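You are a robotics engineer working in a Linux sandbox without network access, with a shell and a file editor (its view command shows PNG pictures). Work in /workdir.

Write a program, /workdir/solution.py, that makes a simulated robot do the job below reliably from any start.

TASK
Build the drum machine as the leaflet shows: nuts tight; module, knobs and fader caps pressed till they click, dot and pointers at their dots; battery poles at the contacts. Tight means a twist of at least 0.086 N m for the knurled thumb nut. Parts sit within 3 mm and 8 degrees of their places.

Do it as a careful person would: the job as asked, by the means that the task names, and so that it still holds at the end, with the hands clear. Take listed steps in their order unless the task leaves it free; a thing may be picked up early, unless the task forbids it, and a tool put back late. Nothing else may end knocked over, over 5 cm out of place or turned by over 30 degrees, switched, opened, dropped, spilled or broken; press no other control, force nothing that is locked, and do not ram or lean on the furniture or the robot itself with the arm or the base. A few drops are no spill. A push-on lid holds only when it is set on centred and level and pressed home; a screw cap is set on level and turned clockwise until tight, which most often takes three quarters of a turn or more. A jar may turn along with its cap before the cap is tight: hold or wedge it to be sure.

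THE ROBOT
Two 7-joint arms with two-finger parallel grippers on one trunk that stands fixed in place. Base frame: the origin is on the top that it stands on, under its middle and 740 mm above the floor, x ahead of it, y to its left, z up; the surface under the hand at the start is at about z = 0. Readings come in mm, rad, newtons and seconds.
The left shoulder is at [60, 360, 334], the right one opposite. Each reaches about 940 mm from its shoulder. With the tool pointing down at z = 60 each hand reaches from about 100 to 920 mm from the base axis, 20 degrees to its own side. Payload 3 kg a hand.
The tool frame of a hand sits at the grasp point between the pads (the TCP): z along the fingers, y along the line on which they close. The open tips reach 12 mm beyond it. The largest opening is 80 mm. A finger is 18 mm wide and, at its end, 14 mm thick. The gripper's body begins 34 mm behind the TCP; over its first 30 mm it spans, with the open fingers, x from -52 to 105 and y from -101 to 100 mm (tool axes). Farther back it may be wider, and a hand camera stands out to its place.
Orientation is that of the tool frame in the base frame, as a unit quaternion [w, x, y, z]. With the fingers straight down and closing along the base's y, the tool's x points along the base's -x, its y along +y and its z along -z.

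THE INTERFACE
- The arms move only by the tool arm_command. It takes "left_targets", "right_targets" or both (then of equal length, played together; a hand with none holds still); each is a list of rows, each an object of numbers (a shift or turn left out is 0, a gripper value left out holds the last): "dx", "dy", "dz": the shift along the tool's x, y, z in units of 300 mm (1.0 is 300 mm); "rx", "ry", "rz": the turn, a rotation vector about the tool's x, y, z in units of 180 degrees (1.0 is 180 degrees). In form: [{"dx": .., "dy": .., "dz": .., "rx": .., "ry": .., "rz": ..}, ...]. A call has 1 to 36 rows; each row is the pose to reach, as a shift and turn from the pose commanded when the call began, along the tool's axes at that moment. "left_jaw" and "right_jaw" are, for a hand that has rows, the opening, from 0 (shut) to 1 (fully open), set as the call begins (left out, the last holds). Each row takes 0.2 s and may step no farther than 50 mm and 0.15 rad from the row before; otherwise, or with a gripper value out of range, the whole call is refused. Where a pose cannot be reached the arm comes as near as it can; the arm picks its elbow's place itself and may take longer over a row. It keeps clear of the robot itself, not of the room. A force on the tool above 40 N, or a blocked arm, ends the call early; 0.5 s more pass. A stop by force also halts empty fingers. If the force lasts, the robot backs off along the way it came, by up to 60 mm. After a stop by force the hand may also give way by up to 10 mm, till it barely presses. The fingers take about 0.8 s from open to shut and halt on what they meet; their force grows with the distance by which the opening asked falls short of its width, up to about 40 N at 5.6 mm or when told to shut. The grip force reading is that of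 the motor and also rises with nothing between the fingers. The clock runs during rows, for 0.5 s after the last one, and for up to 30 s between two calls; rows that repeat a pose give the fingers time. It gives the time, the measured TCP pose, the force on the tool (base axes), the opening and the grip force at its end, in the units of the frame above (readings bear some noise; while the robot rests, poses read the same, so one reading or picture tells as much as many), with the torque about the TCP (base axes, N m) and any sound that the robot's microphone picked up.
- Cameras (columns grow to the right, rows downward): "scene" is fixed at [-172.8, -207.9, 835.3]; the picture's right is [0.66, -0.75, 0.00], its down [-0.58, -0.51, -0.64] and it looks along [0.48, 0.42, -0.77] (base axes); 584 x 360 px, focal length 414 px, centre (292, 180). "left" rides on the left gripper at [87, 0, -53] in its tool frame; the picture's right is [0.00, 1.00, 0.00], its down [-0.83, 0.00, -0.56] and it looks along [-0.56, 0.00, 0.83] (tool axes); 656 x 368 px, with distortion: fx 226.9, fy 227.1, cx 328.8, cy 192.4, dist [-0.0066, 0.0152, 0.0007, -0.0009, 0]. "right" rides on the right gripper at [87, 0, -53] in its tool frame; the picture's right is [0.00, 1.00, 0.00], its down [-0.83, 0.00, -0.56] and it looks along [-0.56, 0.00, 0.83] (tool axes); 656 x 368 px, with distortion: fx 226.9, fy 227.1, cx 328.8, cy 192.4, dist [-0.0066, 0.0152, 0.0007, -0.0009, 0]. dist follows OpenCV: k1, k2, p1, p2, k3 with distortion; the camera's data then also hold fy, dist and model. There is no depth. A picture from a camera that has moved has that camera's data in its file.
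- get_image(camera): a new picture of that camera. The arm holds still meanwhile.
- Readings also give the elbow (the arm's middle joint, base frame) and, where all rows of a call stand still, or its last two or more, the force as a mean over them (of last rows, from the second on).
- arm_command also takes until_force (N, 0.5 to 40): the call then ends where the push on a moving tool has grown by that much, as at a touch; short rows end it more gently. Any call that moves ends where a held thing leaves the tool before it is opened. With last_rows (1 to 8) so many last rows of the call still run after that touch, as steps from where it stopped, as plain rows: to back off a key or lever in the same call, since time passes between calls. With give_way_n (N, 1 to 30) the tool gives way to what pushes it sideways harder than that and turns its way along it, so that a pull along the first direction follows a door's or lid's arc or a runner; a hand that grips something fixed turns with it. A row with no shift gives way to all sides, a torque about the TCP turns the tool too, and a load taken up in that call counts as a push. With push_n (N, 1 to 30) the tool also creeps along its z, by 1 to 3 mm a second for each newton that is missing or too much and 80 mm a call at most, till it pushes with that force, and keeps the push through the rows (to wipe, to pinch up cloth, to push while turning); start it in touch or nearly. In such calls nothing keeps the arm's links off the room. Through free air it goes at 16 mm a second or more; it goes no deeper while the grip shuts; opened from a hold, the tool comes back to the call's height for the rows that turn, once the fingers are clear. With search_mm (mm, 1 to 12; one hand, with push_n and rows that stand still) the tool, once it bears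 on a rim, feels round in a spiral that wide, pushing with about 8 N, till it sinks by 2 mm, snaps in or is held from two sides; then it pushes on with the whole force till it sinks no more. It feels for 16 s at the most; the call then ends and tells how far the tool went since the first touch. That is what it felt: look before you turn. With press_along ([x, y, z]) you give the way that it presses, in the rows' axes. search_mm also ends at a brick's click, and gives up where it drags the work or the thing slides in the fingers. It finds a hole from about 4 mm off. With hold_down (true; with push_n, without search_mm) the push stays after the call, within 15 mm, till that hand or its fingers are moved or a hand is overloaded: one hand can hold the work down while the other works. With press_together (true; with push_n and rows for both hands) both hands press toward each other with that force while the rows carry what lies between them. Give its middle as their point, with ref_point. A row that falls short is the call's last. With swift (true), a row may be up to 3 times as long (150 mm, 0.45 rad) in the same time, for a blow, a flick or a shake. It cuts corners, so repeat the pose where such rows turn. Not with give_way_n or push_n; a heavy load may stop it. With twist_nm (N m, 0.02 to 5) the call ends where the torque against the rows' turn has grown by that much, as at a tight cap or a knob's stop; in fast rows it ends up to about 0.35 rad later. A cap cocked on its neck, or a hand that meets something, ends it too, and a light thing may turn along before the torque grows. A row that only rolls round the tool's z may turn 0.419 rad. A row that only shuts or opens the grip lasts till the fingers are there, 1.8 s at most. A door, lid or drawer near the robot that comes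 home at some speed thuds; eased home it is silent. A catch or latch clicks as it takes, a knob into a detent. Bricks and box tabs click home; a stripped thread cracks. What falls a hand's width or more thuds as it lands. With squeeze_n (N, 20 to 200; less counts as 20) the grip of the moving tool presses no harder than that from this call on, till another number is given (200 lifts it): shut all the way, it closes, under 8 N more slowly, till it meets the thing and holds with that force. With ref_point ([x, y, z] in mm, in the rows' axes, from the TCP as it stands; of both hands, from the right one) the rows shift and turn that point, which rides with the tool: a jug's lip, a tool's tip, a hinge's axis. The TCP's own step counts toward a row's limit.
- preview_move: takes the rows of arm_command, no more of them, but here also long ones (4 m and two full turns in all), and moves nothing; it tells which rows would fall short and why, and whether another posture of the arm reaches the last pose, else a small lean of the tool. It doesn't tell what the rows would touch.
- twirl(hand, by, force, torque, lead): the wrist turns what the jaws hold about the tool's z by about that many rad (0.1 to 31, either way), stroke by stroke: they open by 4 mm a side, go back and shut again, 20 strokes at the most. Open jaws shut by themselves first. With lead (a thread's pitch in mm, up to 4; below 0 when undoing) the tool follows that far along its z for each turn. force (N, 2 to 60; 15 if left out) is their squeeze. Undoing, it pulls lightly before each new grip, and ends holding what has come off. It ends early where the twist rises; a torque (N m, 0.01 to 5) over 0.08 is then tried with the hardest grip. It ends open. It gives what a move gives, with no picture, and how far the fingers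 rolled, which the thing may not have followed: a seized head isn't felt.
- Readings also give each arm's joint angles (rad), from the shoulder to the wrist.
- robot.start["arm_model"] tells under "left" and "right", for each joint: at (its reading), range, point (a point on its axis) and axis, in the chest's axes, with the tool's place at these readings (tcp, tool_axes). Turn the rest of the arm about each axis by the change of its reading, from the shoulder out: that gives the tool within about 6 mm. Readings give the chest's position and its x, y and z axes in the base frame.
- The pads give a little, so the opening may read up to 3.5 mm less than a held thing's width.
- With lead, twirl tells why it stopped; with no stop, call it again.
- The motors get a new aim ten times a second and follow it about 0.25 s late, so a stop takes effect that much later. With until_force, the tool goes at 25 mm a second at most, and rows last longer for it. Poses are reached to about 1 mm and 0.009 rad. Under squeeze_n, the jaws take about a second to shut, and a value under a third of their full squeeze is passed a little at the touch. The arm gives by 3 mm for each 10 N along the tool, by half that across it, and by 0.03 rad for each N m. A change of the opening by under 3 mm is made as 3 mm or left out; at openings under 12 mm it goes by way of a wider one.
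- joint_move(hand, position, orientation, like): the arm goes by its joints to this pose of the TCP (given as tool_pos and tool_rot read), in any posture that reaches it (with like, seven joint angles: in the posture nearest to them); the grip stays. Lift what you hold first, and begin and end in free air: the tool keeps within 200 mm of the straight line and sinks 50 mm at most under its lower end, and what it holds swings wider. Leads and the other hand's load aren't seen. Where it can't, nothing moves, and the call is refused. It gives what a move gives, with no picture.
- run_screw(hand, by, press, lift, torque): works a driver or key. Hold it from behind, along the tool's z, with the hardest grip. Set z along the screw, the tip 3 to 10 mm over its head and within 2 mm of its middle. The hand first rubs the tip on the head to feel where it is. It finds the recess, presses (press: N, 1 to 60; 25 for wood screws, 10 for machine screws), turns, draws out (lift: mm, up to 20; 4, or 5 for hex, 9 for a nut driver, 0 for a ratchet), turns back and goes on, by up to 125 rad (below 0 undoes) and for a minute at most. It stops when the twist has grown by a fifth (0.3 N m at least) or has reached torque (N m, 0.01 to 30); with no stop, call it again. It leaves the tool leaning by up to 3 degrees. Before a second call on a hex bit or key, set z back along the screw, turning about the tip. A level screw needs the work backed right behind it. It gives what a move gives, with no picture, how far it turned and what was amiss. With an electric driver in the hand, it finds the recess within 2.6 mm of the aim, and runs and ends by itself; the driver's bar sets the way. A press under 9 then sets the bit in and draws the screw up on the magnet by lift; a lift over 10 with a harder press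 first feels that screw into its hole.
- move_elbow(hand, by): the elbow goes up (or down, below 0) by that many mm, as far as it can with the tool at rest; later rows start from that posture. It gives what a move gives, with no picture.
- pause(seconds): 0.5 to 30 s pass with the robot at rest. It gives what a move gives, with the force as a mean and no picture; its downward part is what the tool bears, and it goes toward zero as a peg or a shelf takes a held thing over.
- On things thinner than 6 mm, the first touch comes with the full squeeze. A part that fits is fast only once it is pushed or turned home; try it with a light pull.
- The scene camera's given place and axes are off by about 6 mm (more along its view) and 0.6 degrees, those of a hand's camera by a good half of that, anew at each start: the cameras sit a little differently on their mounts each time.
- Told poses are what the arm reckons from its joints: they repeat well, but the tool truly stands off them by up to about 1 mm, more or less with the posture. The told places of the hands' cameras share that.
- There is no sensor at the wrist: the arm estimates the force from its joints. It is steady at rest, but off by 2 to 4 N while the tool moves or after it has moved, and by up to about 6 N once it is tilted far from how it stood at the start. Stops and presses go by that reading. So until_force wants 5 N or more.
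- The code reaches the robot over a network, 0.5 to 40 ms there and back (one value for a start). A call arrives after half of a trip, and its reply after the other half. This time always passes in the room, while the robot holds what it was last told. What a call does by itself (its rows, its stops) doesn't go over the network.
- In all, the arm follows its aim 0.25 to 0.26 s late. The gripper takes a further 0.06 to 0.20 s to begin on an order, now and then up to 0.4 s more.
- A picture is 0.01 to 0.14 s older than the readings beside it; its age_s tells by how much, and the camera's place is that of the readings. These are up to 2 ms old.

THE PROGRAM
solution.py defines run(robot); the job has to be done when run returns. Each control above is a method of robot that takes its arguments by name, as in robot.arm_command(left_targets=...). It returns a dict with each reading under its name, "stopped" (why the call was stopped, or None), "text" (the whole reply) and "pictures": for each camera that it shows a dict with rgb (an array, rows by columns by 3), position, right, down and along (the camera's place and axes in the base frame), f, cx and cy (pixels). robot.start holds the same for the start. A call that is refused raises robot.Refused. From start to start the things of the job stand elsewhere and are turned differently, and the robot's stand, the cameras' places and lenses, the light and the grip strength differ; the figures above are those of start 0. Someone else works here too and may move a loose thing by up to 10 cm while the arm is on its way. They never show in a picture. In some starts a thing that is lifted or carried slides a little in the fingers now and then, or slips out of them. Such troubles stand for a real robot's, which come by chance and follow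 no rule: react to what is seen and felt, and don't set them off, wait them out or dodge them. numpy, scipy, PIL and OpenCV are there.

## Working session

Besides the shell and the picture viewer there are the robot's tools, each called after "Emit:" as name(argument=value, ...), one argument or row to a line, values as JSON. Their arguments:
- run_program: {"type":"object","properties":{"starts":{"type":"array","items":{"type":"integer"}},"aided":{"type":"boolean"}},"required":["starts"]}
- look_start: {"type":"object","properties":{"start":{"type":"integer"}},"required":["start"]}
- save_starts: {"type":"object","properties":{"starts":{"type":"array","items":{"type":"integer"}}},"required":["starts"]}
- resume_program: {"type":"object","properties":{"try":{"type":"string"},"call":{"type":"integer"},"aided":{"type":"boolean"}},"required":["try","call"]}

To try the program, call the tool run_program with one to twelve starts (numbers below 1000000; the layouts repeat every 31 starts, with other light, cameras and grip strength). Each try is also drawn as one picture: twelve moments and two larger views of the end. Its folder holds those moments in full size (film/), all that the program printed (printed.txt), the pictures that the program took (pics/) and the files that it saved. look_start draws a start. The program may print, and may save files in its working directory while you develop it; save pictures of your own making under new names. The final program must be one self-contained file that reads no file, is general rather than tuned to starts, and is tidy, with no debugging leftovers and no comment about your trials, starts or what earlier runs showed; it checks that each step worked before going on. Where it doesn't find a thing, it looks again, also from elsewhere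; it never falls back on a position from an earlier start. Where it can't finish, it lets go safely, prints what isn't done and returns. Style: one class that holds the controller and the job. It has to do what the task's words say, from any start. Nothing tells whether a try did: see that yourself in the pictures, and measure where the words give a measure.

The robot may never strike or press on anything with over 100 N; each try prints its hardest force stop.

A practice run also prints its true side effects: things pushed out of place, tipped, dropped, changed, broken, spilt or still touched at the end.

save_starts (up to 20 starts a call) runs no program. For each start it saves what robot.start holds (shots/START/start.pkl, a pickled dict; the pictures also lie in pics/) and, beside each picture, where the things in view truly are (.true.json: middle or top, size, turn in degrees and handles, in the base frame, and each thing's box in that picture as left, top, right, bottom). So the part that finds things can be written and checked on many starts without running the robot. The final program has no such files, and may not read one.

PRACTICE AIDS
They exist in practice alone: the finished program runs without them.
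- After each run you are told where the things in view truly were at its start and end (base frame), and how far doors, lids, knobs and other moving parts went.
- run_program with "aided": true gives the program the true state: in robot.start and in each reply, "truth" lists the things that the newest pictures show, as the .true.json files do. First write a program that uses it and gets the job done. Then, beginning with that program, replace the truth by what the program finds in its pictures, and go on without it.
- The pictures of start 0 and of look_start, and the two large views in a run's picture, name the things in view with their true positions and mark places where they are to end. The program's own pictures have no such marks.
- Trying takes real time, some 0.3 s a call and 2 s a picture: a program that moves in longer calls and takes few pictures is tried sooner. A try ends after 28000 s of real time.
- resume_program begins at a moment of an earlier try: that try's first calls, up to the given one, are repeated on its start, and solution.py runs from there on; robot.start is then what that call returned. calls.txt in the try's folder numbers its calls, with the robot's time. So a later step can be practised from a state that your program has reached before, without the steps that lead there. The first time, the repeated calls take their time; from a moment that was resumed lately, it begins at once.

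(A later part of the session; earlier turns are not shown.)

```bash
cd /workdir && cat src/35_travel.py
```

```text
    # ------------------------------------------------------------------ postures and routes

    def _reach(self, hand, poses, opening=FULL_OPENING, load=None, ignore=(), other_joints=None, near=None, slack=0.0):
        """The best posture in which a hand can go straight through some poses, or None.

        It is given for the last pose, with a cost for strain, tight room and the way from near.
        """
        if any(goal.hand == hand and (np.abs(self._between(goal.pose, poses[-1])) < [25, 25, 50, 10, 10, 10]).all()
               for goal in self.barred):
            return None
        joints = self._solve(hand, poses[0])
        joints = joints[(np.abs(joints[:, 2]) < 1.8) & (joints[:, 1] > -0.9)]
        if not len(joints):
            return None
        joints = joints[np.argsort(self._strain(hand, joints))]
        joints = np.vstack([joints[:2], joints[2::min(1 + len(joints) // 60, 4)]])[:60]
        cost = FLIP * (np.abs(joints[:, 4]) > 1.5)
        for index, pose in enumerate(poses):
            if index:
                options = self._solve(hand, pose)
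                if not len(options):
                    return None
                apart = np.abs(joints[:, None] - options).sum(2)
                joints, apart = options[apart.argmin(1)], apart.min(1)
                cost = np.where(apart < 1.3, cost + 6 * np.maximum(apart - 0.6, 0), np.inf)
            robot, room, heights = self._gaps(hand, joints, opening, load, ignore, other_joints)
            room = np.minimum(room, heights[:, :len(ARM_SPHERES)].min(1) - 2)
            cost += (self._strain(hand, joints) + 4 * np.maximum(1 - robot / (SWING_GAP + 20), 0) ** 2
                     + 3 * np.maximum(1 - room / 15, 0) ** 2 + 0.3 * np.maximum(ROBOT_GAP + 14 - robot, 0)) / len(poses)
            cost[(robot < self.berth - 2 * slack) | (room < ROOM_GAP - slack)] = np.inf
            if not np.isfinite(cost).any():
                return None
        if near is not None:
            cost += 0.08 * np.abs(joints - near).sum(1)
        best = cost.argmin()
        return SimpleNamespace(cost=cost[best], joints=joints[best], gap=robot[best], pose=poses[-1], hand=hand)

    @staticmethod
    def _cheapest(options):
        return min((option for option in options if option), key=lambda option: option.cost, default=None)

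    def _carried(self, hand):
        """The hand's opening, and points in its frame that outline what it holds."""
        held = self.held[hand]
        return self.state[hand + "_width"], held and self._outline(held.thing.kind, held.pose)

    def _outline(self, kind, pose):
        rings = [self._ring(length, width or length, x, y, z)
                 for length, width, foot, top, x, y, _ in SOLIDS[kind] for z in ((foot,) if kind == "plate" else (foot, top))]
        return self._apply(pose, np.vstack([self._along(ring, 25.0)[:, :3] for ring in rings] + rings))

    def _leg(self, hand, start, end):
        """The least gaps, to the robot and to the room, on the straight way between two postures."""
        ends = self._chain(hand, [start, end]).tool[:, :3, 3]
        count = int(max(np.abs(end - start).max() / 0.07, np.linalg.norm(ends[1] - ends[0]) / 14, 1)) + 2
        joints = np.linspace(start, end, count)
        gaps = self._gaps(hand, joints, *self._carried(hand))
        robot, room, heights = map(np.min, gaps)
        tools = self._chain(hand, joints).tool
        astray = np.linalg.norm(tools[:, :3, 3] - np.linspace(*ends, count), axis=1).max()
        tame = astray < 150 and tools[:, 2, 3].min() > ends[:, 2].min() - 30 and tools[:, 2, 2].max() < -0.6
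        tame &= robot > SWING_GAP or abs(end[4] - start[4]) < 0.9
        return SimpleNamespace(robot=robot, room=min(room, heights - 5), tame=tame, tools=tools, joints=joints, gaps=gaps[0])

    def _stopovers(self, hand, start, end, count):
        """Postures with the tool down, scattered along the way between two others."""
        random = np.random.default_rng(count)
        ends = self._chain(hand, [start, end]).tool[:, :2, 3]
        found = []
        for share in np.clip(random.uniform(-0.25, 1.25, count), 0, 1):
            scatter = random.uniform(0, count / 200)
            joints = start + share * (end - start)
            tool = self._chain(hand, joints).tool[0]
            place = tool[:2, 3] + random.uniform() * ([1 - share, share] @ ends - tool[:2, 3])
            x, y, yaw = [*place, self._yaw(tool)] + scatter * random.normal(0, [130, 130, 40])
            height = max(tool[2, 3], 2 * CARRY_HEIGHT * random.uniform(0.6, 1.0)) + 300 * random.uniform() ** 2
            found += self._nearest(hand, self._down(x, y, min(height, 600), yaw), joints + scatter * random.normal(0, 0.4, 7))
        return found

    def _nearest(self, hand, pose, joints):
        """The posture for a pose that is most like another, in a list that is empty if there is none."""
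        options = self._solve(hand, pose)
        return list(options[np.argsort(np.abs(options - joints).sum(1) + 0.3 * self._strain(hand, options))[:1]])

    def _exits(self, hand, joints):
        """Postures a little way off from one, and those by which a wrist that is turned over turns back."""
        tool = self._chain(hand, joints).tool[0]
        found = [near for x, y, z in product((-70, 0, 70), (-70, 0, 70), (0, 45))
                 for near in self._nearest(hand, self._shifted(tool, x, y, z), joints)]
        if abs(joints[4]) > 1.2:
            toward = np.arctan2(*(tool[:2, 3] - self.arms[hand].shoulder[:2])[::-1])
            middle = self.arms[hand].limits[6].mean()
            found += [(toward + turn, 0.1, 0.0, 2.5, np.sign(joints[4]) * 2.75 * share, 0.54 - 1.08 * share,
                       last + (middle - last) * (1 - share) / 2)
                      for turn in (-1.0, -0.5, 0.0, 0.5, 1.0) for share in (0.0, 0.5, 1.0) for last in (joints[6], middle)]
        return found

    def _roomy(self, hand, postures):
        """Those of some postures that have room about them."""
        postures = np.reshape(postures, (-1, 7))
        robot, room, _ = self._gaps(hand, postures, *self._carried(hand))
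        return postures[(robot > self.berth + 15) & (room > WAY_GAP)]

    def _route(self, hand, goal):
        """The quickest chain of postures to a goal whose legs are all clear, as those legs."""
        start = self._joints(hand)
        ends = [self._leg(hand, joints, joints) for joints in (start, goal)]
        nodes = np.array([start, goal])
        legs = {}
        for count, longest in ((0, np.inf), (50, np.inf), (200, 1.5), (300, 1.2)):
            if count:
                exits = self._exits(hand, start) + self._exits(hand, goal) if len(nodes) == 2 else []
                nodes = np.vstack([nodes, self._roomy(hand, exits + self._stopovers(hand, start, goal, count))])
            places = self._chain(hand, nodes).tool[:, :3, 3]
            spans = np.abs(nodes[:, None] - nodes).max(2)
            costs = 1.0 + spans + 0.002 * np.linalg.norm(places[:, None] - places, axis=2)
            costs[(spans > longest) | (np.abs(nodes[:, None, 4] - nodes[:, 4]) > (1.6 if count else 3.5))] = np.inf
            for _ in range(1 + count):
                before = shortest_path(costs, indices=0, return_predecessors=True)[1]
                if before[1] < 0:
                    break
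                chain = [1]
                while chain[0]:
                    chain.insert(0, before[chain[0]])
                pairs = list(zip(chain, chain[1:]))
                for pair in pairs:
                    leg = legs[pair] = legs.get(pair) or self._leg(hand, *nodes[list(pair)])
                    tight = [ends[node] for node in pair if node < 2]
                    if (not leg.tame or leg.room < min([WAY_GAP] + [end.room - 1.5 for end in tight])
                            or leg.robot < min([self.berth + 12] + [end.robot - 3 for end in tight])):
                        costs[pair] = np.inf
                if all(np.isfinite(costs[pair]) for pair in pairs):
                    return [legs[pair] for pair in pairs]
        raise self.Trouble(f"the {hand} hand has no clear way")

    def _travel(self, goal):
        """Takes a hand to a goal as _reach gives it. The plate may swing down in the fingers, so it stays higher."""
        hand = goal.hand
        stops = [goal]
        if self.held[hand] and self.held[hand].thing.kind == "plate":
            stops = self._above(hand, self._joints(hand)) + (self._above(hand, goal.joints) or stops)
        with self._trying(hand, goal.pose):
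            for stop in stops:
                route = self._route(hand, stop.joints)
                route[-1].tools[-1] = stop.pose
                self.parked.discard(hand)
                for leg in route:
                    self._cover(hand, leg)

    def _above(self, hand, joints):
        """The goal at the plate's height over a posture, in a list that is empty if there is none or no need."""
        pose = self._chain(hand, joints).tool[0]
        rise = PLATE_HEIGHT - pose[2, 3]
        pose = self._shifted(pose, z=rise)
        return [SimpleNamespace(joints=near, pose=pose) for near in self._nearest(hand, pose, joints)
                if rise > 5 and np.abs(near - joints).max() < 0.5 and len(self._roomy(hand, near))]

    @contextmanager
    def _trying(self, hand, pose):
        """Bars a hand from a pose if what it tries there does not work out."""
        try:
            yield
        except self.Trouble:
            self.barred += [] if self.lost else [SimpleNamespace(hand=hand, pose=pose)]
            raise

    def _cover(self, hand, leg):
        """Goes along a leg: by the joints, as far at a time as the robot takes on, and close to the robot by rows."""
        def first(flags, since):
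            return since + np.argmax(np.r_[flags[since:], True])

        clear, reached, last = leg.gaps > SWING_GAP, 0, len(leg.gaps) - 1
        while reached < last:
            ahead, shortest = first(~clear, reached) - 1, min(last, 3)
            while ahead - reached >= shortest and not self._swing(hand, leg.tools[ahead], leg.joints[ahead]):
                ahead = (reached + ahead) // 2
            if ahead - reached < shortest:
                ahead = min(first(clear, reached + 5), last)
                self._follow(hand, leg.tools[reached + 1:ahead + 1])
            reached = ahead

    def _follow(self, hand, poses):
        """Goes by rows along a dense trail of poses."""
        rows = [self.aim[hand]]
        for pose, after in zip(poses, poses[1:]):
            step = self._between(rows[-1], after)
            if np.linalg.norm(step[:3]) > 40 or np.linalg.norm(step[3:]) > 8:
                rows.append(pose)
        rows += list(poses[-1:])
        rows = [self._twisted(start, self._between(start, end) * share) for start, end in zip(rows, rows[1:])
                for share in ((0.5, 1.0) if np.linalg.norm(self._between(start, end)[3:]) > 8 else (1.0,))]
        for first in range(0, len(rows), 18):
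            self._play(hand, rows[first:first + 18])
            self._expect_at(hand, rows[first:first + 18][-1])

    def _expect_at(self, hand, pose):
        miss = self._between(self._tool(hand), pose)
        if self.state["stopped"] or np.linalg.norm(miss[:3]) > 6 or np.linalg.norm(miss[3:]) > 4:
            raise self.Trouble(f"the {hand} hand did not arrive: {self.state['stopped'] or 'it fell short'}")

    def _back_off(self, hand):
        """Takes a hand that is close to the robot a little way off, by the roomiest way that the robot allows."""
        tried = []
        for _ in range(4):
            joints = self._joints(hand)
            here = self._leg(hand, joints, joints)
            legs = [self._leg(hand, joints, near) for near in self._exits(hand, joints)
                    if here.robot < SWING_GAP and np.abs(near - joints).max() < 0.7]
            legs = [leg for leg in legs if leg.room > min(WAY_GAP, here.room - 1.5) and leg.robot > here.robot - 3
                    and leg.gaps[-1] > here.robot + 10
                    and all(np.linalg.norm(leg.tools[-1][:2, 3] - end) > 75 for end in tried)]
            if not legs:
                return
            way = max(legs, key=lambda leg: leg.gaps[-1]).tools[1:]
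            tried.append(way[-1][:2, 3])
            try:
                return self._follow(hand, way)
            except self.Trouble:
                if self.lost or "would meet" not in self.state["text"]:
                    raise

    def _rest_posture(self, hand, point):
        """A posture up and out of the way, with the shoulder's slim side turned to a point."""
        arm = self.arms[hand]
        toward = np.arctan2(*(point[:2] - arm.shoulder[:2])[::-1])
        turn = arm.side * np.clip(arm.side * toward, -1.7, 0.3)
        outward = arm.side * 0.95 - turn
        return np.array([turn, -0.12, outward, 1.1, 0.0, 2.04 + 0.12 * np.cos(outward), 0.0])

    def _park(self, hand, point):
        if hand in self.parked and np.linalg.norm(point[:2] - self.arms[hand].shoulder[:2]) > 480:
            return
        joints = self._rest_posture(hand, point)
        if np.abs(joints - self._joints(hand)).max() > 0.15:
            if hand in self.parked:
                self._back_off(self._other(hand))
            self._travel(SimpleNamespace(hand=hand, joints=joints, pose=self._chain(hand, joints).tool[0]))
        self.parked.add(hand)

    def _look(self, hand, x, y, height=SURVEY_HEIGHT):
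        """A picture from about straight above a point, or None if the camera cannot get there."""
        poses = [self._down(0, 0, 0, yaw, pitch) for yaw in range(0, 360, 30) for pitch in (30, 10)]
        poses = [self._shifted(pose, *([x, y, height] - pose[:3, :3] @ CAMERA)) for pose in poses]
        for pitched in (poses[::2], poses[1::2]):
            goal = self._cheapest(self._reach(hand, [pose], *self._carried(hand), near=self._joints(hand))
                                  for pose in pitched)
            if goal:
                self._travel(goal)
                return self._snap(hand)
        return None
```

```bash
cd /workdir && cat src/55_plan.py src/65_handle.py
```

```text
    # ------------------------------------------------------------------ plans

    def _grip(self, kind, yaw):
        """An upright tool pose on a part, in the part's frame."""
        return self._down(*(HANDLE if kind == "plate" else (0.0, 0.0)), HANDLING[kind].tips + TIP, yaw)

    @staticmethod
    def _span(kind, grip):
        """The width of a part between the fingers."""
        length, width = SOLIDS[kind][kind == "plate"][:2]
        length = BATTERY_LENGTH if kind == "battery" else length
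        return np.abs(grip[:2, 1]) @ [length, width] if width else length

    def _dip(self, hand, pose, foot, opening, ignore, near=None, slack=0.0):
        """The goal from which a hand goes straight down to a pose, where its part's foot is that high."""
        for top in (CARRY_HEIGHT, LOW_CARRY_HEIGHT):
            poses = [self._raised(pose, share * (top - foot)) for share in (0.0, 0.5, 1.0)]
            goal = self._reach(hand, poses, opening, ignore=ignore, near=near, slack=slack,
                               other_joints=self._rest_posture(self._other(hand), pose[:3, 3]))
            if goal or np.linalg.norm(pose[:2, 3] - self.arms[hand].shoulder[:2]) > 300:
                return goal
        return None

    def _raised(self, pose, height):
        """A tool pose drawn up by some height, and back a little if the tool leans."""
        return self._shifted(pose, *(-height * pose[:2, 2]), height)

    def _pick(self, hand, part, grip, opening, ignore=(), slack=0.0):
        """The goal from which a hand can take a part in some grip, or None."""
        foot = min(part.pose[2, 3], self._outline(part.kind, part.pose)[:, 2].min())
        pick = self._dip(hand, part.pose @ grip, foot, opening, [*self._under(part), *ignore], self._joints(hand), slack)
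        if pick:
            vars(pick).update(part=part, grip=grip, opening=opening)
        return pick

    def _bites(self, part):
        """Tool poses all round a part in which the fingers get a hold on it, squarely or not.

        They come with their stance (yaw, lean, roll), the part's half width in them and a cost.
        """
        main = 2 if not SOLIDS[part.kind][0][1] else np.abs(part.pose[2, :3]).argmin()
        square = np.degrees(np.arctan2(*part.pose[1::-1, main]))
        table = np.array(list(product(square + np.arange(0, 360, 15), LEANS, (0, -10, 10, -20, 20),
                                      (0, -6, 6, -12, 12, -18, 18), (3, 0, -2.5, -5))))
        stances, along, depth = table[:, :3], table[:, 3:4], table[:, 4:]
        poses = np.tile(np.eye(4), (len(table), 1, 1))
        poses[:, :3, :3] = Rotation.from_euler("ZYX", stances, degrees=True).as_matrix() @ POINTING_DOWN[:3, :3]
        poses[:, :3, 3] = self._middle(part) + along * poses[:, :3, 0] + (depth - TIP) * poses[:, :3, 2]
        skin = np.vstack([self._along(self._ring(length, width, x, y, z), 2.5)[:, :3]
                          for length, width, foot, top, x, y, _ in SOLIDS[part.kind][part.kind == "plate":]
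                          for z in np.linspace(foot, top, 2 + int((top - foot) / 3))])
        x, y, z = np.moveaxis(np.float32(self._apply(part.pose, skin) - poses[:, None, :3, 3]) @ np.float32(poses[:, :3, :3]), 2, 0)
        between, gripped = (np.abs(x) < 10) & (z < TIP + 1), (np.abs(x) < 7.5) & (z < TIP - 2)
        halves = np.array([(side * y * between).max(1) for side in (-1, 1)])
        touching = np.min([(gripped & (side * y > half[:, None] - 1)).sum(1) for side, half in zip((-1, 1), halves)], 0)
        costs = 8 / np.sqrt(touching + 0.1) + np.ptp(halves, axis=0) / 2 + np.abs(table[:, 1:4]) @ [1 / 20, 1 / 6, 1 / 10]
        good = (touching >= 2) & (halves.min(0) > 4.5)
        return poses[good], stances[good], halves.max(0)[good], costs[good]

    def _pinches(self, part):
        """The best hold on a part in each stance that leaves the hand room.

        If these are few, the hand may come down beside the part, and sweep it in as it shuts.
        """
        centred, stances, halves, costs = self._bites(part)
        pinches = {}
        for room, aside in ((GRIP_ROOM, 0), (3.5, 0), (17, 12), (17, -12), (29, 24), (29, -24)):
            if aside and len(pinches) > 40:
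                break
            poses = centred.copy()
            poses[:, :2, 3] += aside * poses[:, :2, 1]
            gaps = self._pinch_gaps(part, poses, halves, room)
            for index in np.flatnonzero((gaps > 0) & (halves + room <= FULL_OPENING / 2)):
                stance = tuple(stances[index])
                pinch = SimpleNamespace(grip=np.linalg.inv(part.pose) @ poses[index], lean=stance[1],
                                        opening=2 * (halves[index] + room),
                                        cost=costs[index] + np.sqrt(abs(room - GRIP_ROOM)) + max(4 - gaps[index] / 3, 0))
                pinches[stance] = self._cheapest([pinch, pinches.get(stance)])
        return list(pinches.values())

    def _pinch_gaps(self, part, poses, halves, room):
        """For tool poses on a part of some half widths, by how much the open hand has more room than it needs."""
        def placed(points, spreads=np.zeros(1)):
            spread = points[:, :3] + spreads[:, None, None] * np.sign(points[:, 1:2]) * [0, 1, 0]
            return poses[:, None, :3, 3] + spread @ np.swapaxes(poses[:, :3, :3], 1, 2)

        fingers = np.vstack([FINGER_SPHERES, FINGER_SPHERES * [1, -1, 1, 1]])
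        middles = np.concatenate([placed(HAND_SPHERES), placed(fingers, halves + room)], 1)
        radii = np.r_[HAND_SPHERES[:, 3], fingers[:, 3]]
        bases = np.vstack([self._base_spheres(hand) for hand in HANDS])
        gaps = np.minimum.reduce([self._room_gap(middles, radii, self._under(part)) - ROOM_GAP,
                                  self._gap(middles, radii, bases) - self.berth,
                                  (middles[..., 2] - radii)[:, :len(HAND_SPHERES)].min(1) - 2 - ROOM_GAP])
        swept = placed(self._finger_points(room), halves)
        free = (gaps > 0) & (swept[..., 2].min(1) > 1.5)
        things = [other for other in self.loose if self._apart(other, part) < 80 and (other is not part or part.kind == "plate")]
        things += [self._thing("works", None, self.case.pose), *self._fitted()] * self._aloft(part)
        for thing in things:
            free[free] = self._distance(thing, swept[free]).min(1, initial=np.inf) > 1.2
        return gaps * free

    @staticmethod
    def _finger_points(room):
        """Points, in the frame of a shut tool, that fill the fingers and the room that they take to open a little."""
        return np.array([(x, side * y, z) for z, half, thick in ((TIP, 9, FINGER), (-5, 9, 15), (-22, 11, 27))
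                         for x in np.linspace(-half, half, 4) for side in (-1, 1) for y in np.linspace(1.5, room + thick, 6)])

    def _reachable(self, part, pinches, count):
        """Picks for the cheapest of some pinches that an arm can reach, till there are so many."""
        picks = []
        for pinch in sorted(pinches, key=lambda pinch: pinch.cost):
            for pick in filter(None, (self._pick(hand, part, pinch.grip, pinch.opening) for hand in HANDS)):
                pick.pinch, pick.cost = pinch, pick.cost + pinch.cost
                picks.append(pick)
            if sum(pick.cost < FLIP + pinch.cost for pick in picks) >= count:
                break
        return sorted(picks, key=lambda pick: pick.cost)[:count]

    def _crowding(self, step, grip):
        """By how much higher a pad is let go from some grip, as a finger comes over the pad beside it."""
        offsets = [np.subtract(other.seat, step.seat) for other in self.done if other.kind == step.kind == "pad"]
        return max([0.0] + [(49 - abs(offset @ grip[:3, 1])) / 2 for offset in offsets if abs(offset @ grip[:3, 0]) < 10])

    def _seatings(self, hand, step):
        """The ways in which a hand can bring a part to a step's seat: the one that it holds, or any."""
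        way, held = HANDLING[step.kind], self.held[hand]
        if held:
            grips = [self._pose(yaw=turn) @ np.linalg.inv(held.pose) for turn in range(0, 360, way.turn)]
        else:
            grips = [self._grip(step.kind, yaw) for yaw in way.grips]
        seatings = []
        for grip in grips:
            seating = self._dip(hand, self._seat(step) @ grip, step.seat[2], self._span(step.kind, grip) + way.free,
                                [self.case], *((self._joints(hand), SLACK) if held else ()))
            if seating and step.kind == "nut":
                back, on = self._stroke(hand, seating.joints, self._rest_posture(self._other(hand), seating.pose[:3, 3]))
                seating.cost += 400 / (back + on) - on / 400 if back + on >= (50 if held else 60) and on >= 25 else np.inf
                seating.cost += FLIP * (abs(seating.joints[4]) > 1.5)
            if seating and np.isfinite(seating.cost):
                seating.cost += 6 * (self._crowding(step, grip) > 2)
                seating.grip, seating.yaw = grip, round(self._yaw(grip))
                seatings.append(seating)
        return seatings

    def _stroke(self, hand, joints, other_joints=None):
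        """By how many degrees a hand in some posture can roll anticlockwise and clockwise."""
        rolls = np.arange(-260, 261, 5)
        sweep = joints + np.outer(np.radians(rolls), np.eye(7)[6])
        robot, room, _ = self._gaps(hand, sweep, 30.0, ignore=[self.case], other_joints=other_joints)
        limits = self.arms[hand].limits[6]
        clear = ((robot > np.minimum(self.berth + 4, robot[rolls == 0] - 1)) & (room > 8)
                 & (np.abs(sweep[:, 6] - limits.mean()) < np.ptp(limits) / 2 - 0.55))
        stretches = ndimage.label(clear | (rolls == 0))[0]
        window = rolls[stretches == stretches[rolls == 0]]
        return -window[0], window[-1]

    def _plan(self, parts, step, seatings, ignore=()):
        """The cheapest way to take one of some parts straight to a step's seat, or None."""
        way = HANDLING[step.kind]
        plans = []
        for hand, part, yaw in product(HANDS, parts, way.grips):
            fitting = [seating for seating in seatings[hand] if (seating.yaw - yaw) % way.turn == 0]
            grip = self._grip(step.kind, yaw)
            pick = fitting and self._pick(hand, part, grip, self._span(step.kind, grip) + 2 * GRIP_ROOM, ignore)
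            plans += [SimpleNamespace(pick=pick, seating=seating, spot=None,
                                      cost=pick.cost + seating.cost + 0.3 * np.abs(pick.joints - seating.joints).sum()
                                      + (hand in self.parked) - part.measured) for seating in fitting if pick]
        return self._cheapest(plans)

    def _spots(self, part, yaw, hands):
        """Free places on the table for a part, the handiest first for some hands."""
        places = np.array(list(product(range(140, 560, 20), range(-600, 701, 20), [0.0])))
        outline = self._outline(part.kind, self._pose(yaw=yaw)) * [1, 1, 0]
        points = places[:, None] + np.vstack([outline, outline / 2, outline[:1] * 0]) + [0, 0, 3]
        radii = np.zeros(points.shape[1])
        bases = np.vstack([self._base_spheres(hand) for hand in HANDS])
        room = np.minimum(self._room_gap(points, radii, [part]), self._gap(points, radii, bases))
        cost = np.linalg.norm(places - part.pose[:3, 3], axis=1) - (6 if part.astray else 3) * np.minimum(room, 60 + 70 * part.astray)
        for hand in HANDS:
            reach = np.linalg.norm(places[:, :2] - self.arms[hand].shoulder[:2], axis=1)
            cost += 3 * np.maximum(320 - reach, (reach - 730) * (hand in hands)).clip(0)
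        cost += 3 * np.maximum(220 - np.linalg.norm(places, axis=1), 0)
        cost[room < (8 if part.kind == "plate" else 28)] = np.inf
        return [self._pose(*places[index], yaw) for index in np.argsort(cost)[:30:5] if np.isfinite(cost[index])]

    def _relay_plan(self, parts, step, seatings):
        """A way to set one of some parts down where it can be taken straight to a step's seat, or None."""
        picks = [pick for part in parts for pick in self._reachable(part, self._pinches(part), 6)]
        finisher = self._cheapest(seatings["left"] + seatings["right"]).hand
        for pick, turn in product(sorted(picks, key=lambda pick: pick.cost)[:6], (0, 30, -30, 90, -90, 180)):
            relays = []
            for spot in self._spots(pick.part, self._yaw(pick.part.pose) + turn, (pick.hand, finisher)):
                drop = self._dip(pick.hand, spot @ pick.grip, 0.0, pick.opening, [pick.part], pick.joints)
                plan = drop and self._plan([self._thing(*self._sort(step), spot)], step, seatings, [pick.part])
                if plan:
                    relays.append(SimpleNamespace(pick=pick, spot=spot, cost=pick.cost + drop.cost + plan.cost
                                                  + 0.3 * np.abs(drop.joints - pick.joints).sum()))
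            if relays:
                return self._cheapest(relays)
        return None

    # ------------------------------------------------------------------ handling

    def _close_by(self, hand, pose):
        """Whether a hand is about straight over a pose."""
        change = self._between(self.aim[hand], self._raised(pose, self.aim[hand][2, 3] - pose[2, 3]))
        return np.linalg.norm(change[:3]) < 20 and np.linalg.norm(change[3:]) < 12

    def _hover(self, pick):
        """Brings a hand over a part and measures it; tells whether it can be taken as planned."""
        part = pick.part
        view = self._view_from(pick)
        self._update(view)
        if not any(part is other for other in self.loose):
            return False
        if not self._measure(view, part):
            self.barred.append(pick)
            return False
        return bool(self._close_by(pick.hand, part.pose @ pick.grip)
                    and self._pick(pick.hand, part, pick.grip, pick.opening, slack=SLACK))

    def _grasp(self, pick):
        """Shuts a hand on the part under it, and finds how that sits in the fingers."""
        hand, part = pick.hand, pick.part
        grip = part.pose @ pick.grip
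        sight = part.pose[:3, 3] - self._apply(self.aim[hand], CAMERA)
        self._line(hand, self._raised(grip, self.aim[hand][2, 3] - grip[2, 3] - 8), grip,
                   opening=pick.opening, until_force=12)
        part.measured = False
        self._expect_at(hand, grip)
        width = self._jaws(hand, 0, squeeze_n=200)
        if not 7 < width < pick.opening - 2.5:
            raise self.Trouble(f"the fingers did not shut on the {part.kind}")
        part.astray |= part.kind == "pad" and width > self._span("pad", pick.grip) + 1.5
        if not part.astray:
            part.pose = self._centred(hand, part.kind, part.pose, sight)
        self._forget(part)
        self.held[hand] = SimpleNamespace(thing=part, pose=np.linalg.inv(self._tool(hand)) @ part.pose, width=width, chances=2)

    def _centred(self, hand, kind, pose, sight):
        """The pose of a part that the fingers have shut on, given the line of sight on which it was seen before.

        They hide too much of a pad for a picture to add anything.
        """
        tool = self._tool(hand)
        across = tool[:3, 1]
        middle = self._apply(pose, (*HANDLE, 0) if kind == "plate" else (0, 0, 0))
        pose = self._shifted(pose, *(across * (across @ (tool[:3, 3] - middle))))
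        ways = [(sight / np.linalg.norm(sight), np.arange(-2.5, 3, 0.5)), (across, (-0.5, 0, 0.5))]
        fit = kind != "pad" and self._locate(self._snap(hand), kind, pose, ways, 64 * (kind == "knob"))
        return fit.pose if fit and fit.share > SURE else pose

    def _pick_up(self, pick):
        hand = pick.hand
        with self._trying(hand, pick.pose):
            self._grasp(pick)
        self._line(hand, self._raised(self.aim[hand], pick.pose[2, 3] - self.aim[hand][2, 3]), rest=0)

    def _check_hold(self, view):
        """Follows a part that has slid down or turned in the fingers; tells whether the picture shows it."""
        held = self.held[view.camera]
        kind = held.thing.kind
        ways = [(np.eye(3)[2], np.arange(-9, 2.5, 0.5)), (view.tool[:3, 1], (-0.5, 0, 0.5))]
        slips = product(range(-35, 36, 7), (0, 4, 8)) if kind == "plate" else [(0, 0)]
        fits = [self._locate(view, kind, view.tool @ self._pose(pitch=swing) @ self._pose(z=slide) @ held.pose,
                             ways, 120 * (kind == "knob")) for swing, slide in slips]
        fit = max(fits, key=lambda fit: fit.matched)
        if fit.share > SURE:
            held.pose = np.linalg.inv(view.tool) @ fit.pose
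        return fit.share > SURE

    def _let_go(self, hand, free):
        """Opens the fingers by so much and draws them straight up."""
        self.held[hand] = None
        self._jaws(hand, self.state[hand + "_width"] + free)
        self._draw_up(hand)

    def _draw_up(self, hand):
        self.aim[hand] = self._tool(hand)
        height = CARRY_HEIGHT + 22 - self.aim[hand][2, 3]
        if height > 5:
            self._line(hand, self._raised(self.aim[hand], max(height, 30)), rest=2)
            self.aim[hand] = self._tool(hand)

    def _set_down(self, hand, spots):
        """Sets what a hand holds on the table, in the handiest of some poses."""
        held = self.held[hand]
        poses = [spot @ np.linalg.inv(held.pose) for spot in spots]
        goals = [(self._dip(hand, pose, 0.0, held.width + 10, (), self._joints(hand), SLACK), pose) for pose in poses]
        for goal, pose in sorted((pair for pair in goals if pair[0]), key=lambda pair: pair[0].cost):
            self._update(self._view_from(goal))
            if self._dip(hand, pose, 0.0, held.width + 10, (), slack=SLACK):
                self._line(hand, self._raised(pose, 20), until_force=12, rest=0)
                self._expect_at(hand, self._raised(pose, 20))
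                self._line(hand, self._raised(pose, -1), step=2.5, until_force=8)
                held.thing.pose = self._tool(hand) @ held.pose
                held.thing.pose = self._standing(held.thing)
                self.loose.append(held.thing)
                return self._let_go(hand, 8.0)
        raise self.Trouble(f"there is no room to set the {held.thing.kind} down")

    def _put_aside(self, hand, lean=0.0):
        """Sets what a hand holds down at a free place: upright, or if it has fallen, with the tool at some lean."""
        held = self.held[hand]
        spots = []
        for yaw in range(0, 360, 45):
            pose = self._down(0, 0, 0, yaw, lean) if held.thing.astray else self._pose(yaw=yaw) @ np.linalg.inv(held.pose)
            lying = pose @ held.pose
            lowest = min(self._apply(lying, self._corners(*SOLIDS[held.thing.kind]))[:, 2].min(),
                         self._apply(pose, self._finger_points(held.width / 2))[:, 2].min() - 2.5,
                         (self._apply(pose, HAND_SPHERES[:, :3])[:, 2] - HAND_SPHERES[:, 3]).min() - 5)
            spots += [self._shifted(lying, *(spot[:2, 3] - lying[:2, 3]), -lowest * held.thing.astray)
                      for spot in self._spots(held.thing, self._yaw(lying), [hand])]
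        self._set_down(hand, spots)

    def _in_case(self, hand):
        """The pose of what a hand holds, in the case's frame."""
        return np.linalg.inv(self.case.pose) @ self._tool(hand) @ self.held[hand].pose

    def _insert(self, hand, step, grip):
        """Lowers the part in a hand onto its seat, feeling for the way in if it bears on a rim."""
        def sunk():
            return self.clicked and way.push or self._in_case(hand)[2, 3] < rest + 1.8

        way = HANDLING[step.kind]
        rest = way.rest + self._crowding(step, grip)
        pose = self._seat(step) @ grip
        over = self._shifted(pose, z=way.entry + 4 - step.seat[2])
        with self._trying(hand, self.aim[hand]):
            self._line(hand, self._shifted(pose, z=self.aim[hand][2, 3] - pose[2, 3] - 2), over, until_force=12)
            self._expect_at(hand, over)
        self._align(hand, over)
        self.clicked, self.run = False, 0.0
        self._line(hand, self._shifted(self.aim[hand], z=rest - 0.7 - way.entry - 4), step=2.5, until_force=9)
        if not sunk() and step.kind not in ("pad", "plate"):
            self._play(hand, [self.aim[hand]] * 3, push_n=8, search_mm=3)
        if not sunk():
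            self.shaken |= step.kind == "plate"
            raise self.Trouble(f"the {step.kind} does not go into its seat")

    def _point(self, hand):
        """Turns the knob in a hand on its shaft till it points at its dot."""
        for allowed in (1.2, 1.5, 2.5, 4.0):
            seen = self._check_hold(self._snap(hand))
            askew = self._yaw(self._in_case(hand))
            if abs(askew) < allowed:
                return seen or self._misgive("the knob's pointer is not to be seen")
            knob = self.aim[hand] @ self.held[hand].pose
            self._line(hand, knob @ self._pose(yaw=-askew) @ np.linalg.inv(self.held[hand].pose), rest=2)
        raise self.Trouble("the knob does not turn to its dot")

    def _press(self, hand, step):
        """Presses the part in a hand till it clicks."""
        for more in (0, 3, 6):
            if not self.clicked:
                self._play(hand, [self.aim[hand]] * 10, push_n=HANDLING[step.kind].push + more)
        if not self.clicked:
            self._misgive(f"the {step.kind} does not click")

    def _roll(self, hand, place, yaw, turn, opening=None, wait=0, **options):
        """Rolls a hand at a place by a turn that ends at a yaw, after some rows' wait for the jaws."""
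        count = int(abs(turn) / 23.5) + 1
        rows = [self._down(*place, yaw + turn * (row / count - 1)) for row in range(1, count + 1)]
        self._play(hand, [self.aim[hand]] * wait + rows, opening, **options)
        self._expect_at(hand, rows[-1])

    def _screw(self, hand, step):
        """Runs the nut in a hand down its stud in strokes of the wrist, shorter ones after a hitch, and tightens it."""
        back, on = self._stroke(hand, self._joints(hand))
        if back + on < 45:
            raise self.Trouble("the wrist has no room to turn the nut")
        if self.run:
            back, on = np.array([back, on]) * min(80 / (back + on), 1)
        end = self._yaw(self.aim[hand]) - on
        nut = self._tool(hand) @ self.held[hand].pose
        axis = (*nut[:2, 3], self._seat(step)[2, 3] + HANDLING["nut"].tips + TIP + 2)
        opening = SOLIDS["nut"][0][0] + HANDLING["nut"].free
        self.held[hand] = None
        self._jaws(hand, opening)
        self._line(hand, self._down(*axis, end + on), rest=0)
        turn = on
        while self.run < FREE_RUN:
            self.run += turn
            self._roll(hand, axis, end, -turn, 0, 2, squeeze_n=20)
            if self.state[hand + "_width"] < 10:
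                raise self.Trouble("the nut is not on its stud")
            turn = np.clip(FREE_RUN - self.run, 30, back + on) if self.run < FREE_RUN else min(back + on, 150)
            self._roll(hand, axis, end + turn, turn, opening, 1)
        for _ in range(int(1500 / turn)):
            self.run += turn
            self._call("twirl", hand=hand, by=np.radians(turn), torque=NUT_TORQUE, lead=PITCH)
            self.aim[hand] = self._tool(hand)
            if "torque asked" in self.state["text"]:
                return
            self._line(hand, self._down(*axis, end + turn), opening=opening, rest=0)
        raise self.Trouble("the nut does not get tight")
```

```bash
cd /workdir && cat src/68_stray.py src/99_run.py
```

```text
    # ------------------------------------------------------------------ parts that have fallen

    def _middle(self, part):
        """The middle of a part, or of the plate's handle."""
        _, _, foot, top, x, y, _ = SOLIDS[part.kind][part.kind == "plate"]
        return self._apply(part.pose, (x, y, (foot + top) / 2))

    def _standing(self, part):
        """The pose that a part would have if it stood upright on the table where it is."""
        pose = self._pose(*self._middle(part)[:2], 0.0, np.degrees(np.arctan2(*part.pose[1::-1, 0])))
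        return pose @ self._pose(*np.negative(SOLIDS[part.kind][part.kind == "plate"][4:6]))

    def _fitted(self):
        """The parts on the case that the plate does not cover."""
        covered = ("module", "battery") * any(step.kind == "plate" for step in self.done)
        return [self._thing(*self._sort(step), self._seat(step)) for step in self.done if step.kind not in covered]

    def _unexplained(self, view, colour, part=None):
        """The patches of a colour that no known thing, other than a given part, accounts for."""
        known = [hull for other in self.loose + self._fitted() if other.colour == colour and other is not part
                 for hull in self._hulls(other.kind, other.pose)]
        return self._blobs(self._tint(view), colour, ~self._paint(view, known, grow=2), filled=0.25)

    def _suspects(self, view, sort):
        """Where a view may show a part of some sort, on the table or on the case; the likeliest first."""
        case = self._paint(view, self._hulls("case", self.case.pose, BULK))
        matches = [self._match(view, blob, sort[0], 30.0 * self._lookup(case, blob.middle, False))
                   for blob in self._unexplained(view, sort[1])]
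        parts = [self._thing(*sort, pose, cover) for cover, pose in matches if cover > 0.3]
        return sorted((part for part in parts if self._mapped(part) < 60), key=lambda part: -part.score)[:3]

    def _find_plate(self, view):
        """The loose plate, however it lies, from its pale patch in a picture; or None."""
        fits = []
        for blob, level in product(self._blobs(self._tint(view), "cream"), (3.0, 30.0, 50.0)):
            outline = np.float32([self._backproject(view, pixel, level)[:2] for pixel in blob.hull])
            middle, sides, yaw = cv2.minAreaRect(outline)
            if 150 < min(sides) and max(sides) < 260:
                fits += [self._fit(self._part_shots(view, "plate"), self._pose(*middle, level - 3, yaw + turn), np.eye(6),
                                   (9, 6, 4, 3, 2, 2), stiffness=0.1) for turn in range(0, 360, 90)]
        best = max(fits, key=lambda fit: fit.matched, default=None)
        return self._thing("plate", "cream", best.pose, best.share) if best and best.share > 0.6 else None

    def _examine(self, part):
        """Fits a part that may lie anyhow to its outline from three sides; tells whether it is there."""
        middle = self._middle(part)
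        ways = self._ring(2, 0)[:, :2].T
        outlines = []
        for view in self._circle(HANDS, self._pose(*middle[:2]), 3):
            blobs = [blob for blob in self._unexplained(view, part.colour, part)
                     if np.linalg.norm(self._backproject(view, blob.middle, middle[2]) - middle) < 30]
            if blobs:
                largest = max(blobs, key=lambda blob: blob.area)
                pieces = [blob.hull for blob in blobs if blob is largest or part.kind == "module"]
                outlines.append((view, (np.vstack(pieces) @ ways).max(0) + 1.0))
        if len(outlines) < 2:
            return False
        inside = self._apply(np.linalg.inv(part.pose), middle)
        corners = self._corners(*SOLIDS[part.kind]) - inside
        firm = 0.1 if self._aloft(part) else 1.0

        def misses(twist, start):
            """Marks and shadows only cut into an outline, and on the table a part lies on a face."""
            points = self._apply(self._twisted(start, twist), corners)
            beyond = np.concatenate([(self._project(view, points) @ ways).max(0) - reach for view, reach in outlines])
            lift = points[:, 2].min() - np.clip(points[:, 2].min(), 0, SOLIDS[part.kind][0][2] if firm == 1 else 60)
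            return np.r_[np.where(beyond > 0, np.log1p(np.abs(beyond)), beyond), np.tile([*firm * twist[3:5] / 4, lift], 3)]

        turns = np.array([[0, 0, 0], [180, 0, 0], [90, 0, 0], [0, 90, 0]])
        starts = [self._pose(*middle, yaw) @ self._twisted(np.eye(4), np.r_[0, 0, 0, turn])
                  for turn in turns for yaw in range(0, 360, 45)]
        fit, start = min(((least_squares(misses, np.zeros(6), loss="soft_l1", args=(start,), max_nfev=30), start)
                          for start in starts), key=lambda pair: pair[0].cost)
        if np.abs(fit.fun).mean() > 1.3:
            return False
        part.pose = self._twisted(start, fit.x) @ self._pose(*-inside)
        part.astray, part.doubts = True, 0
        if not self._aloft(part):
            self._confirm([view for view, _ in outlines], part)
        return True

    def _confirm(self, views, part):
        """Takes a part to stand upright if most of some pictures show that."""
        copies = [self._thing(*self._sort(part), part.pose) for _ in views]
        upright = [copy for view, copy in zip(views, copies) if self._measure(view, copy)]
        part.astray = part.inverted or 2 * len(upright) < len(views)
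        if not part.astray:
            part.pose, part.measured, part.doubts = upright[0].pose, True, 0

    def _look_closer(self, parts):
        """Maps what stands round some parts that no hand can get at."""
        self._relent()
        for part in parts:
            part.doubts += 1
        for part in parts:
            views = self._circle(HANDS, self._pose(*self._middle(part)[:2]), 4)
            self._carve(views)
            if part.kind != "plate" and not part.astray:
                self._confirm(views, part)

    def _aloft(self, part):
        """Whether a part lies on the case, or on something else that is not the table."""
        points = self._outline("plate", part.pose) if part.kind == "plate" else self._middle(part)[None]
        return bool(self._distance(self.case, points * [1, 1, 0] + [0, 0, 20]).min() < 0 or points[:, 2].min() > 27)

    def _under(self, part):
        """What a hand that takes a part has to come close to."""
        return [part, self.case] if self._aloft(part) else [part]

    def _tipping(self, part, pinch):
        """The tool's lean at which a fallen part is best set down from a pinch, and what that costs.

        A part on its head is to come on its side, any other on its foot or head. It is tipped on the
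        way that it went before, and never stood on its end.
        """
        length, width = SOLIDS[part.kind][0][:2]
        upright = abs(part.pose[2, 2])
        on_head = upright > 0.9 and not self._aloft(part)
        onward = (part.pose @ pinch.grip)[:3, 1] @ part.axis * (not 0.35 < upright < 0.9)
        costs = {}
        for end in LEANS[1:]:
            rises = np.abs(self._down(0, 0, 0, 0, end) @ np.linalg.inv(pinch.grip))[2]
            costs[end] = (14 * (rises[2] if on_head else 1 - rises[2] ** 2) + 8 * rises[0] * (0 < width < length)
                          - 6 * onward * np.clip((end - pinch.lean) / 60, -1, 1) + abs(end) / 40)
        return min(costs.items(), key=lambda pair: pair[1])

    def _right(self, part):
        """Takes a fallen part off the case, or tips it over on to its next side."""
        if part.kind != "plate" and not self._examine(part):
            part.astray, part.doubts = False, part.doubts + 1
            if self._aloft(part):
                self._forget(part)
            return
        if not (part.astray or self._aloft(part)):
            return
        pinches = self._pinches(part)
        for pinch in pinches:
            pinch.end, cost = self._tipping(part, pinch)
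            pinch.cost += cost
        pick = self._cheapest(self._reachable(part, pinches, 6))
        if not pick:
            self._look_closer([part])
            raise self.Trouble(f"neither hand can get hold of the fallen {part.kind}")
        if part.astray:
            self._view_from(pick)
        elif not self._hover(pick):
            return
        self._pick_up(pick)
        part.inverted = False
        turn = pick.pinch.end - pick.pinch.lean
        axis = [0, np.sign(turn), 0] if abs(turn) > 40 else part.axis @ self.aim[pick.hand][:3, :3]
        self._put_aside(pick.hand, pick.pinch.end)
        part.axis = self.aim[pick.hand][:3, :3] @ axis

def run(robot):
    DrumMachineBuilder(robot).build()
```

```bash
cd /workdir && awk 'length>120 {print FILENAME":"FNR": "$0}' src/*.py; python3 -m pyflakes solution.py 2>&1 | head; python3 -m pycodestyle --max-line-length=120 solution.py 2>&1 | grep -v E501 | head
```

```text
src/00_head.py:55:     + [(6, 0, 0, -240, 48), (6, 0, 0, -185, 48), (6, 0, 0, -130, 53)] + [(6, 0, y, -66, 32) for y in (-72, -36, 0, 36, 72)]
src/25_room.py:52:         """For rows of joint angles, how far an arm stays from the robot and the room, and each sphere from the table."""
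src/35_travel.py:49:                  for length, width, foot, top, x, y, _ in SOLIDS[kind] for z in ((foot,) if kind == "plate" else (foot, top))]
src/35_travel.py:63:         return SimpleNamespace(robot=robot, room=min(room, heights - 5), tame=tame, tools=tools, joints=joints, gaps=gaps[0])
src/35_travel.py:77:             found += self._nearest(hand, self._down(x, y, min(height, 600), yaw), joints + scatter * random.normal(0, 0.4, 7))
src/35_travel.py:95:                       for turn in (-1.0, -0.5, 0.0, 0.5, 1.0) for share in (0.0, 0.5, 1.0) for last in (joints[6], middle)]
src/40_vision.py:82:         pixels, ahead = (self._project(view, points @ np.swapaxes(poses[..., :3, :3], -1, -2) + poses[..., None, :3, 3], mount)
src/48_find.py:113:             part = self._thing(*self._sort(part), same[np.argmax(weights)].pose.copy(), sum(seen.score for seen in same))
src/48_find.py:233:         row, column = np.clip(np.round((part.pose[:2, 3] - MAP_CORNER) / MAP_CELL).astype(int), 0, np.array(MAP_SHAPE) - 1)
src/50_survey.py:45:                                   + [(self._project(view, placed, values[3:]) - pixels).ravel() for view, pixels in seen])
src/50_survey.py:47:         views = [view for view in views if self._showing(view, self.case.pose) > 0.4] + self._circle([hand], self.case.pose, 3)
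src/50_survey.py:53:         seen = [(view, self._project(view, self._apply(fit.pose, points))) for view, fit in zip(views, fits) if fit.share > 0.65]
src/55_plan.py:32:         pick = self._dip(hand, part.pose @ grip, foot, opening, [*self._under(part), *ignore], self._joints(hand), slack)
src/55_plan.py:53:         x, y, z = np.moveaxis(np.float32(self._apply(part.pose, skin) - poses[:, None, :3, 3]) @ np.float32(poses[:, :3, :3]), 2, 0)
src/55_plan.py:57:         costs = 8 / np.sqrt(touching + 0.1) + np.ptp(halves, axis=0) / 2 + np.abs(table[:, 1:4]) @ [1 / 20, 1 / 6, 1 / 10]
src/55_plan.py:78:                                         cost=costs[index] + np.sqrt(abs(room - GRIP_ROOM)) + max(4 - gaps[index] / 3, 0))
src/55_plan.py:97:         things = [other for other in self.loose if self._apart(other, part) < 80 and (other is not part or part.kind == "plate")]
src/55_plan.py:107:                          for x in np.linspace(-half, half, 4) for side in (-1, 1) for y in np.linspace(1.5, room + thick, 6)])
src/55_plan.py:123:         return max([0.0] + [(49 - abs(offset @ grip[:3, 1])) / 2 for offset in offsets if abs(offset @ grip[:3, 0]) < 10])
src/55_plan.py:137:                 back, on = self._stroke(hand, seating.joints, self._rest_posture(self._other(hand), seating.pose[:3, 3]))
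src/55_plan.py:138:                 seating.cost += 400 / (back + on) - on / 400 if back + on >= (50 if held else 60) and on >= 25 else np.inf
src/55_plan.py:179:         cost = np.linalg.norm(places - part.pose[:3, 3], axis=1) - (6 if part.astray else 3) * np.minimum(room, 60 + 70 * part.astray)
src/60_watch.py:19:             return part.kind != "plate" and not part.astray and steep and not self._lookup(view.fingers, pixel(part), True)
src/60_watch.py:93:         fit = self._locate(view, part.kind, part.pose if plate else self._standing(part), ways, HANDLING[part.kind].turn)
src/60_watch.py:102:         """The fit of a pad on a seat; it has no share if the picture looks more like one that is cocked on its switch."""
src/60_watch.py:104:         cocked = [self._fit(shots, seat @ self._pose(yaw=yaw) @ self._pose(2.6, 0, 3, pitch=9), ON_TABLE, (3, 2, 1.5), stiffness=1.0)
src/65_handle.py:38:         self.held[hand] = SimpleNamespace(thing=part, pose=np.linalg.inv(self._tool(hand)) @ part.pose, width=width, chances=2)
src/65_handle.py:107:             pose = self._down(0, 0, 0, yaw, lean) if held.thing.astray else self._pose(yaw=yaw) @ np.linalg.inv(held.pose)
src/68_stray.py:40:                 fits += [self._fit(self._part_shots(view, "plate"), self._pose(*middle, level - 3, yaw + turn), np.eye(6),
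src/68_stray.py:68:             return np.r_[np.where(beyond > 0, np.log1p(np.abs(beyond)), beyond), np.tile([*firm * twist[3:5] / 4, lift], 3)]
src/70_job.py:38:                 self._set_down(hand, [plan.spot @ self._pose(yaw=turn) for turn in (0, self._yaw(plan.pick.grip @ held.pose))])
src/70_job.py:120:         if not shown(self._snap(hand)) and not all(map(shown, self._circle([hand], self._pose(*self._seat(step)[:2, 3]), 2))):
python3.13: No module named pyflakes
python3.13: No module named pycodestyle
```

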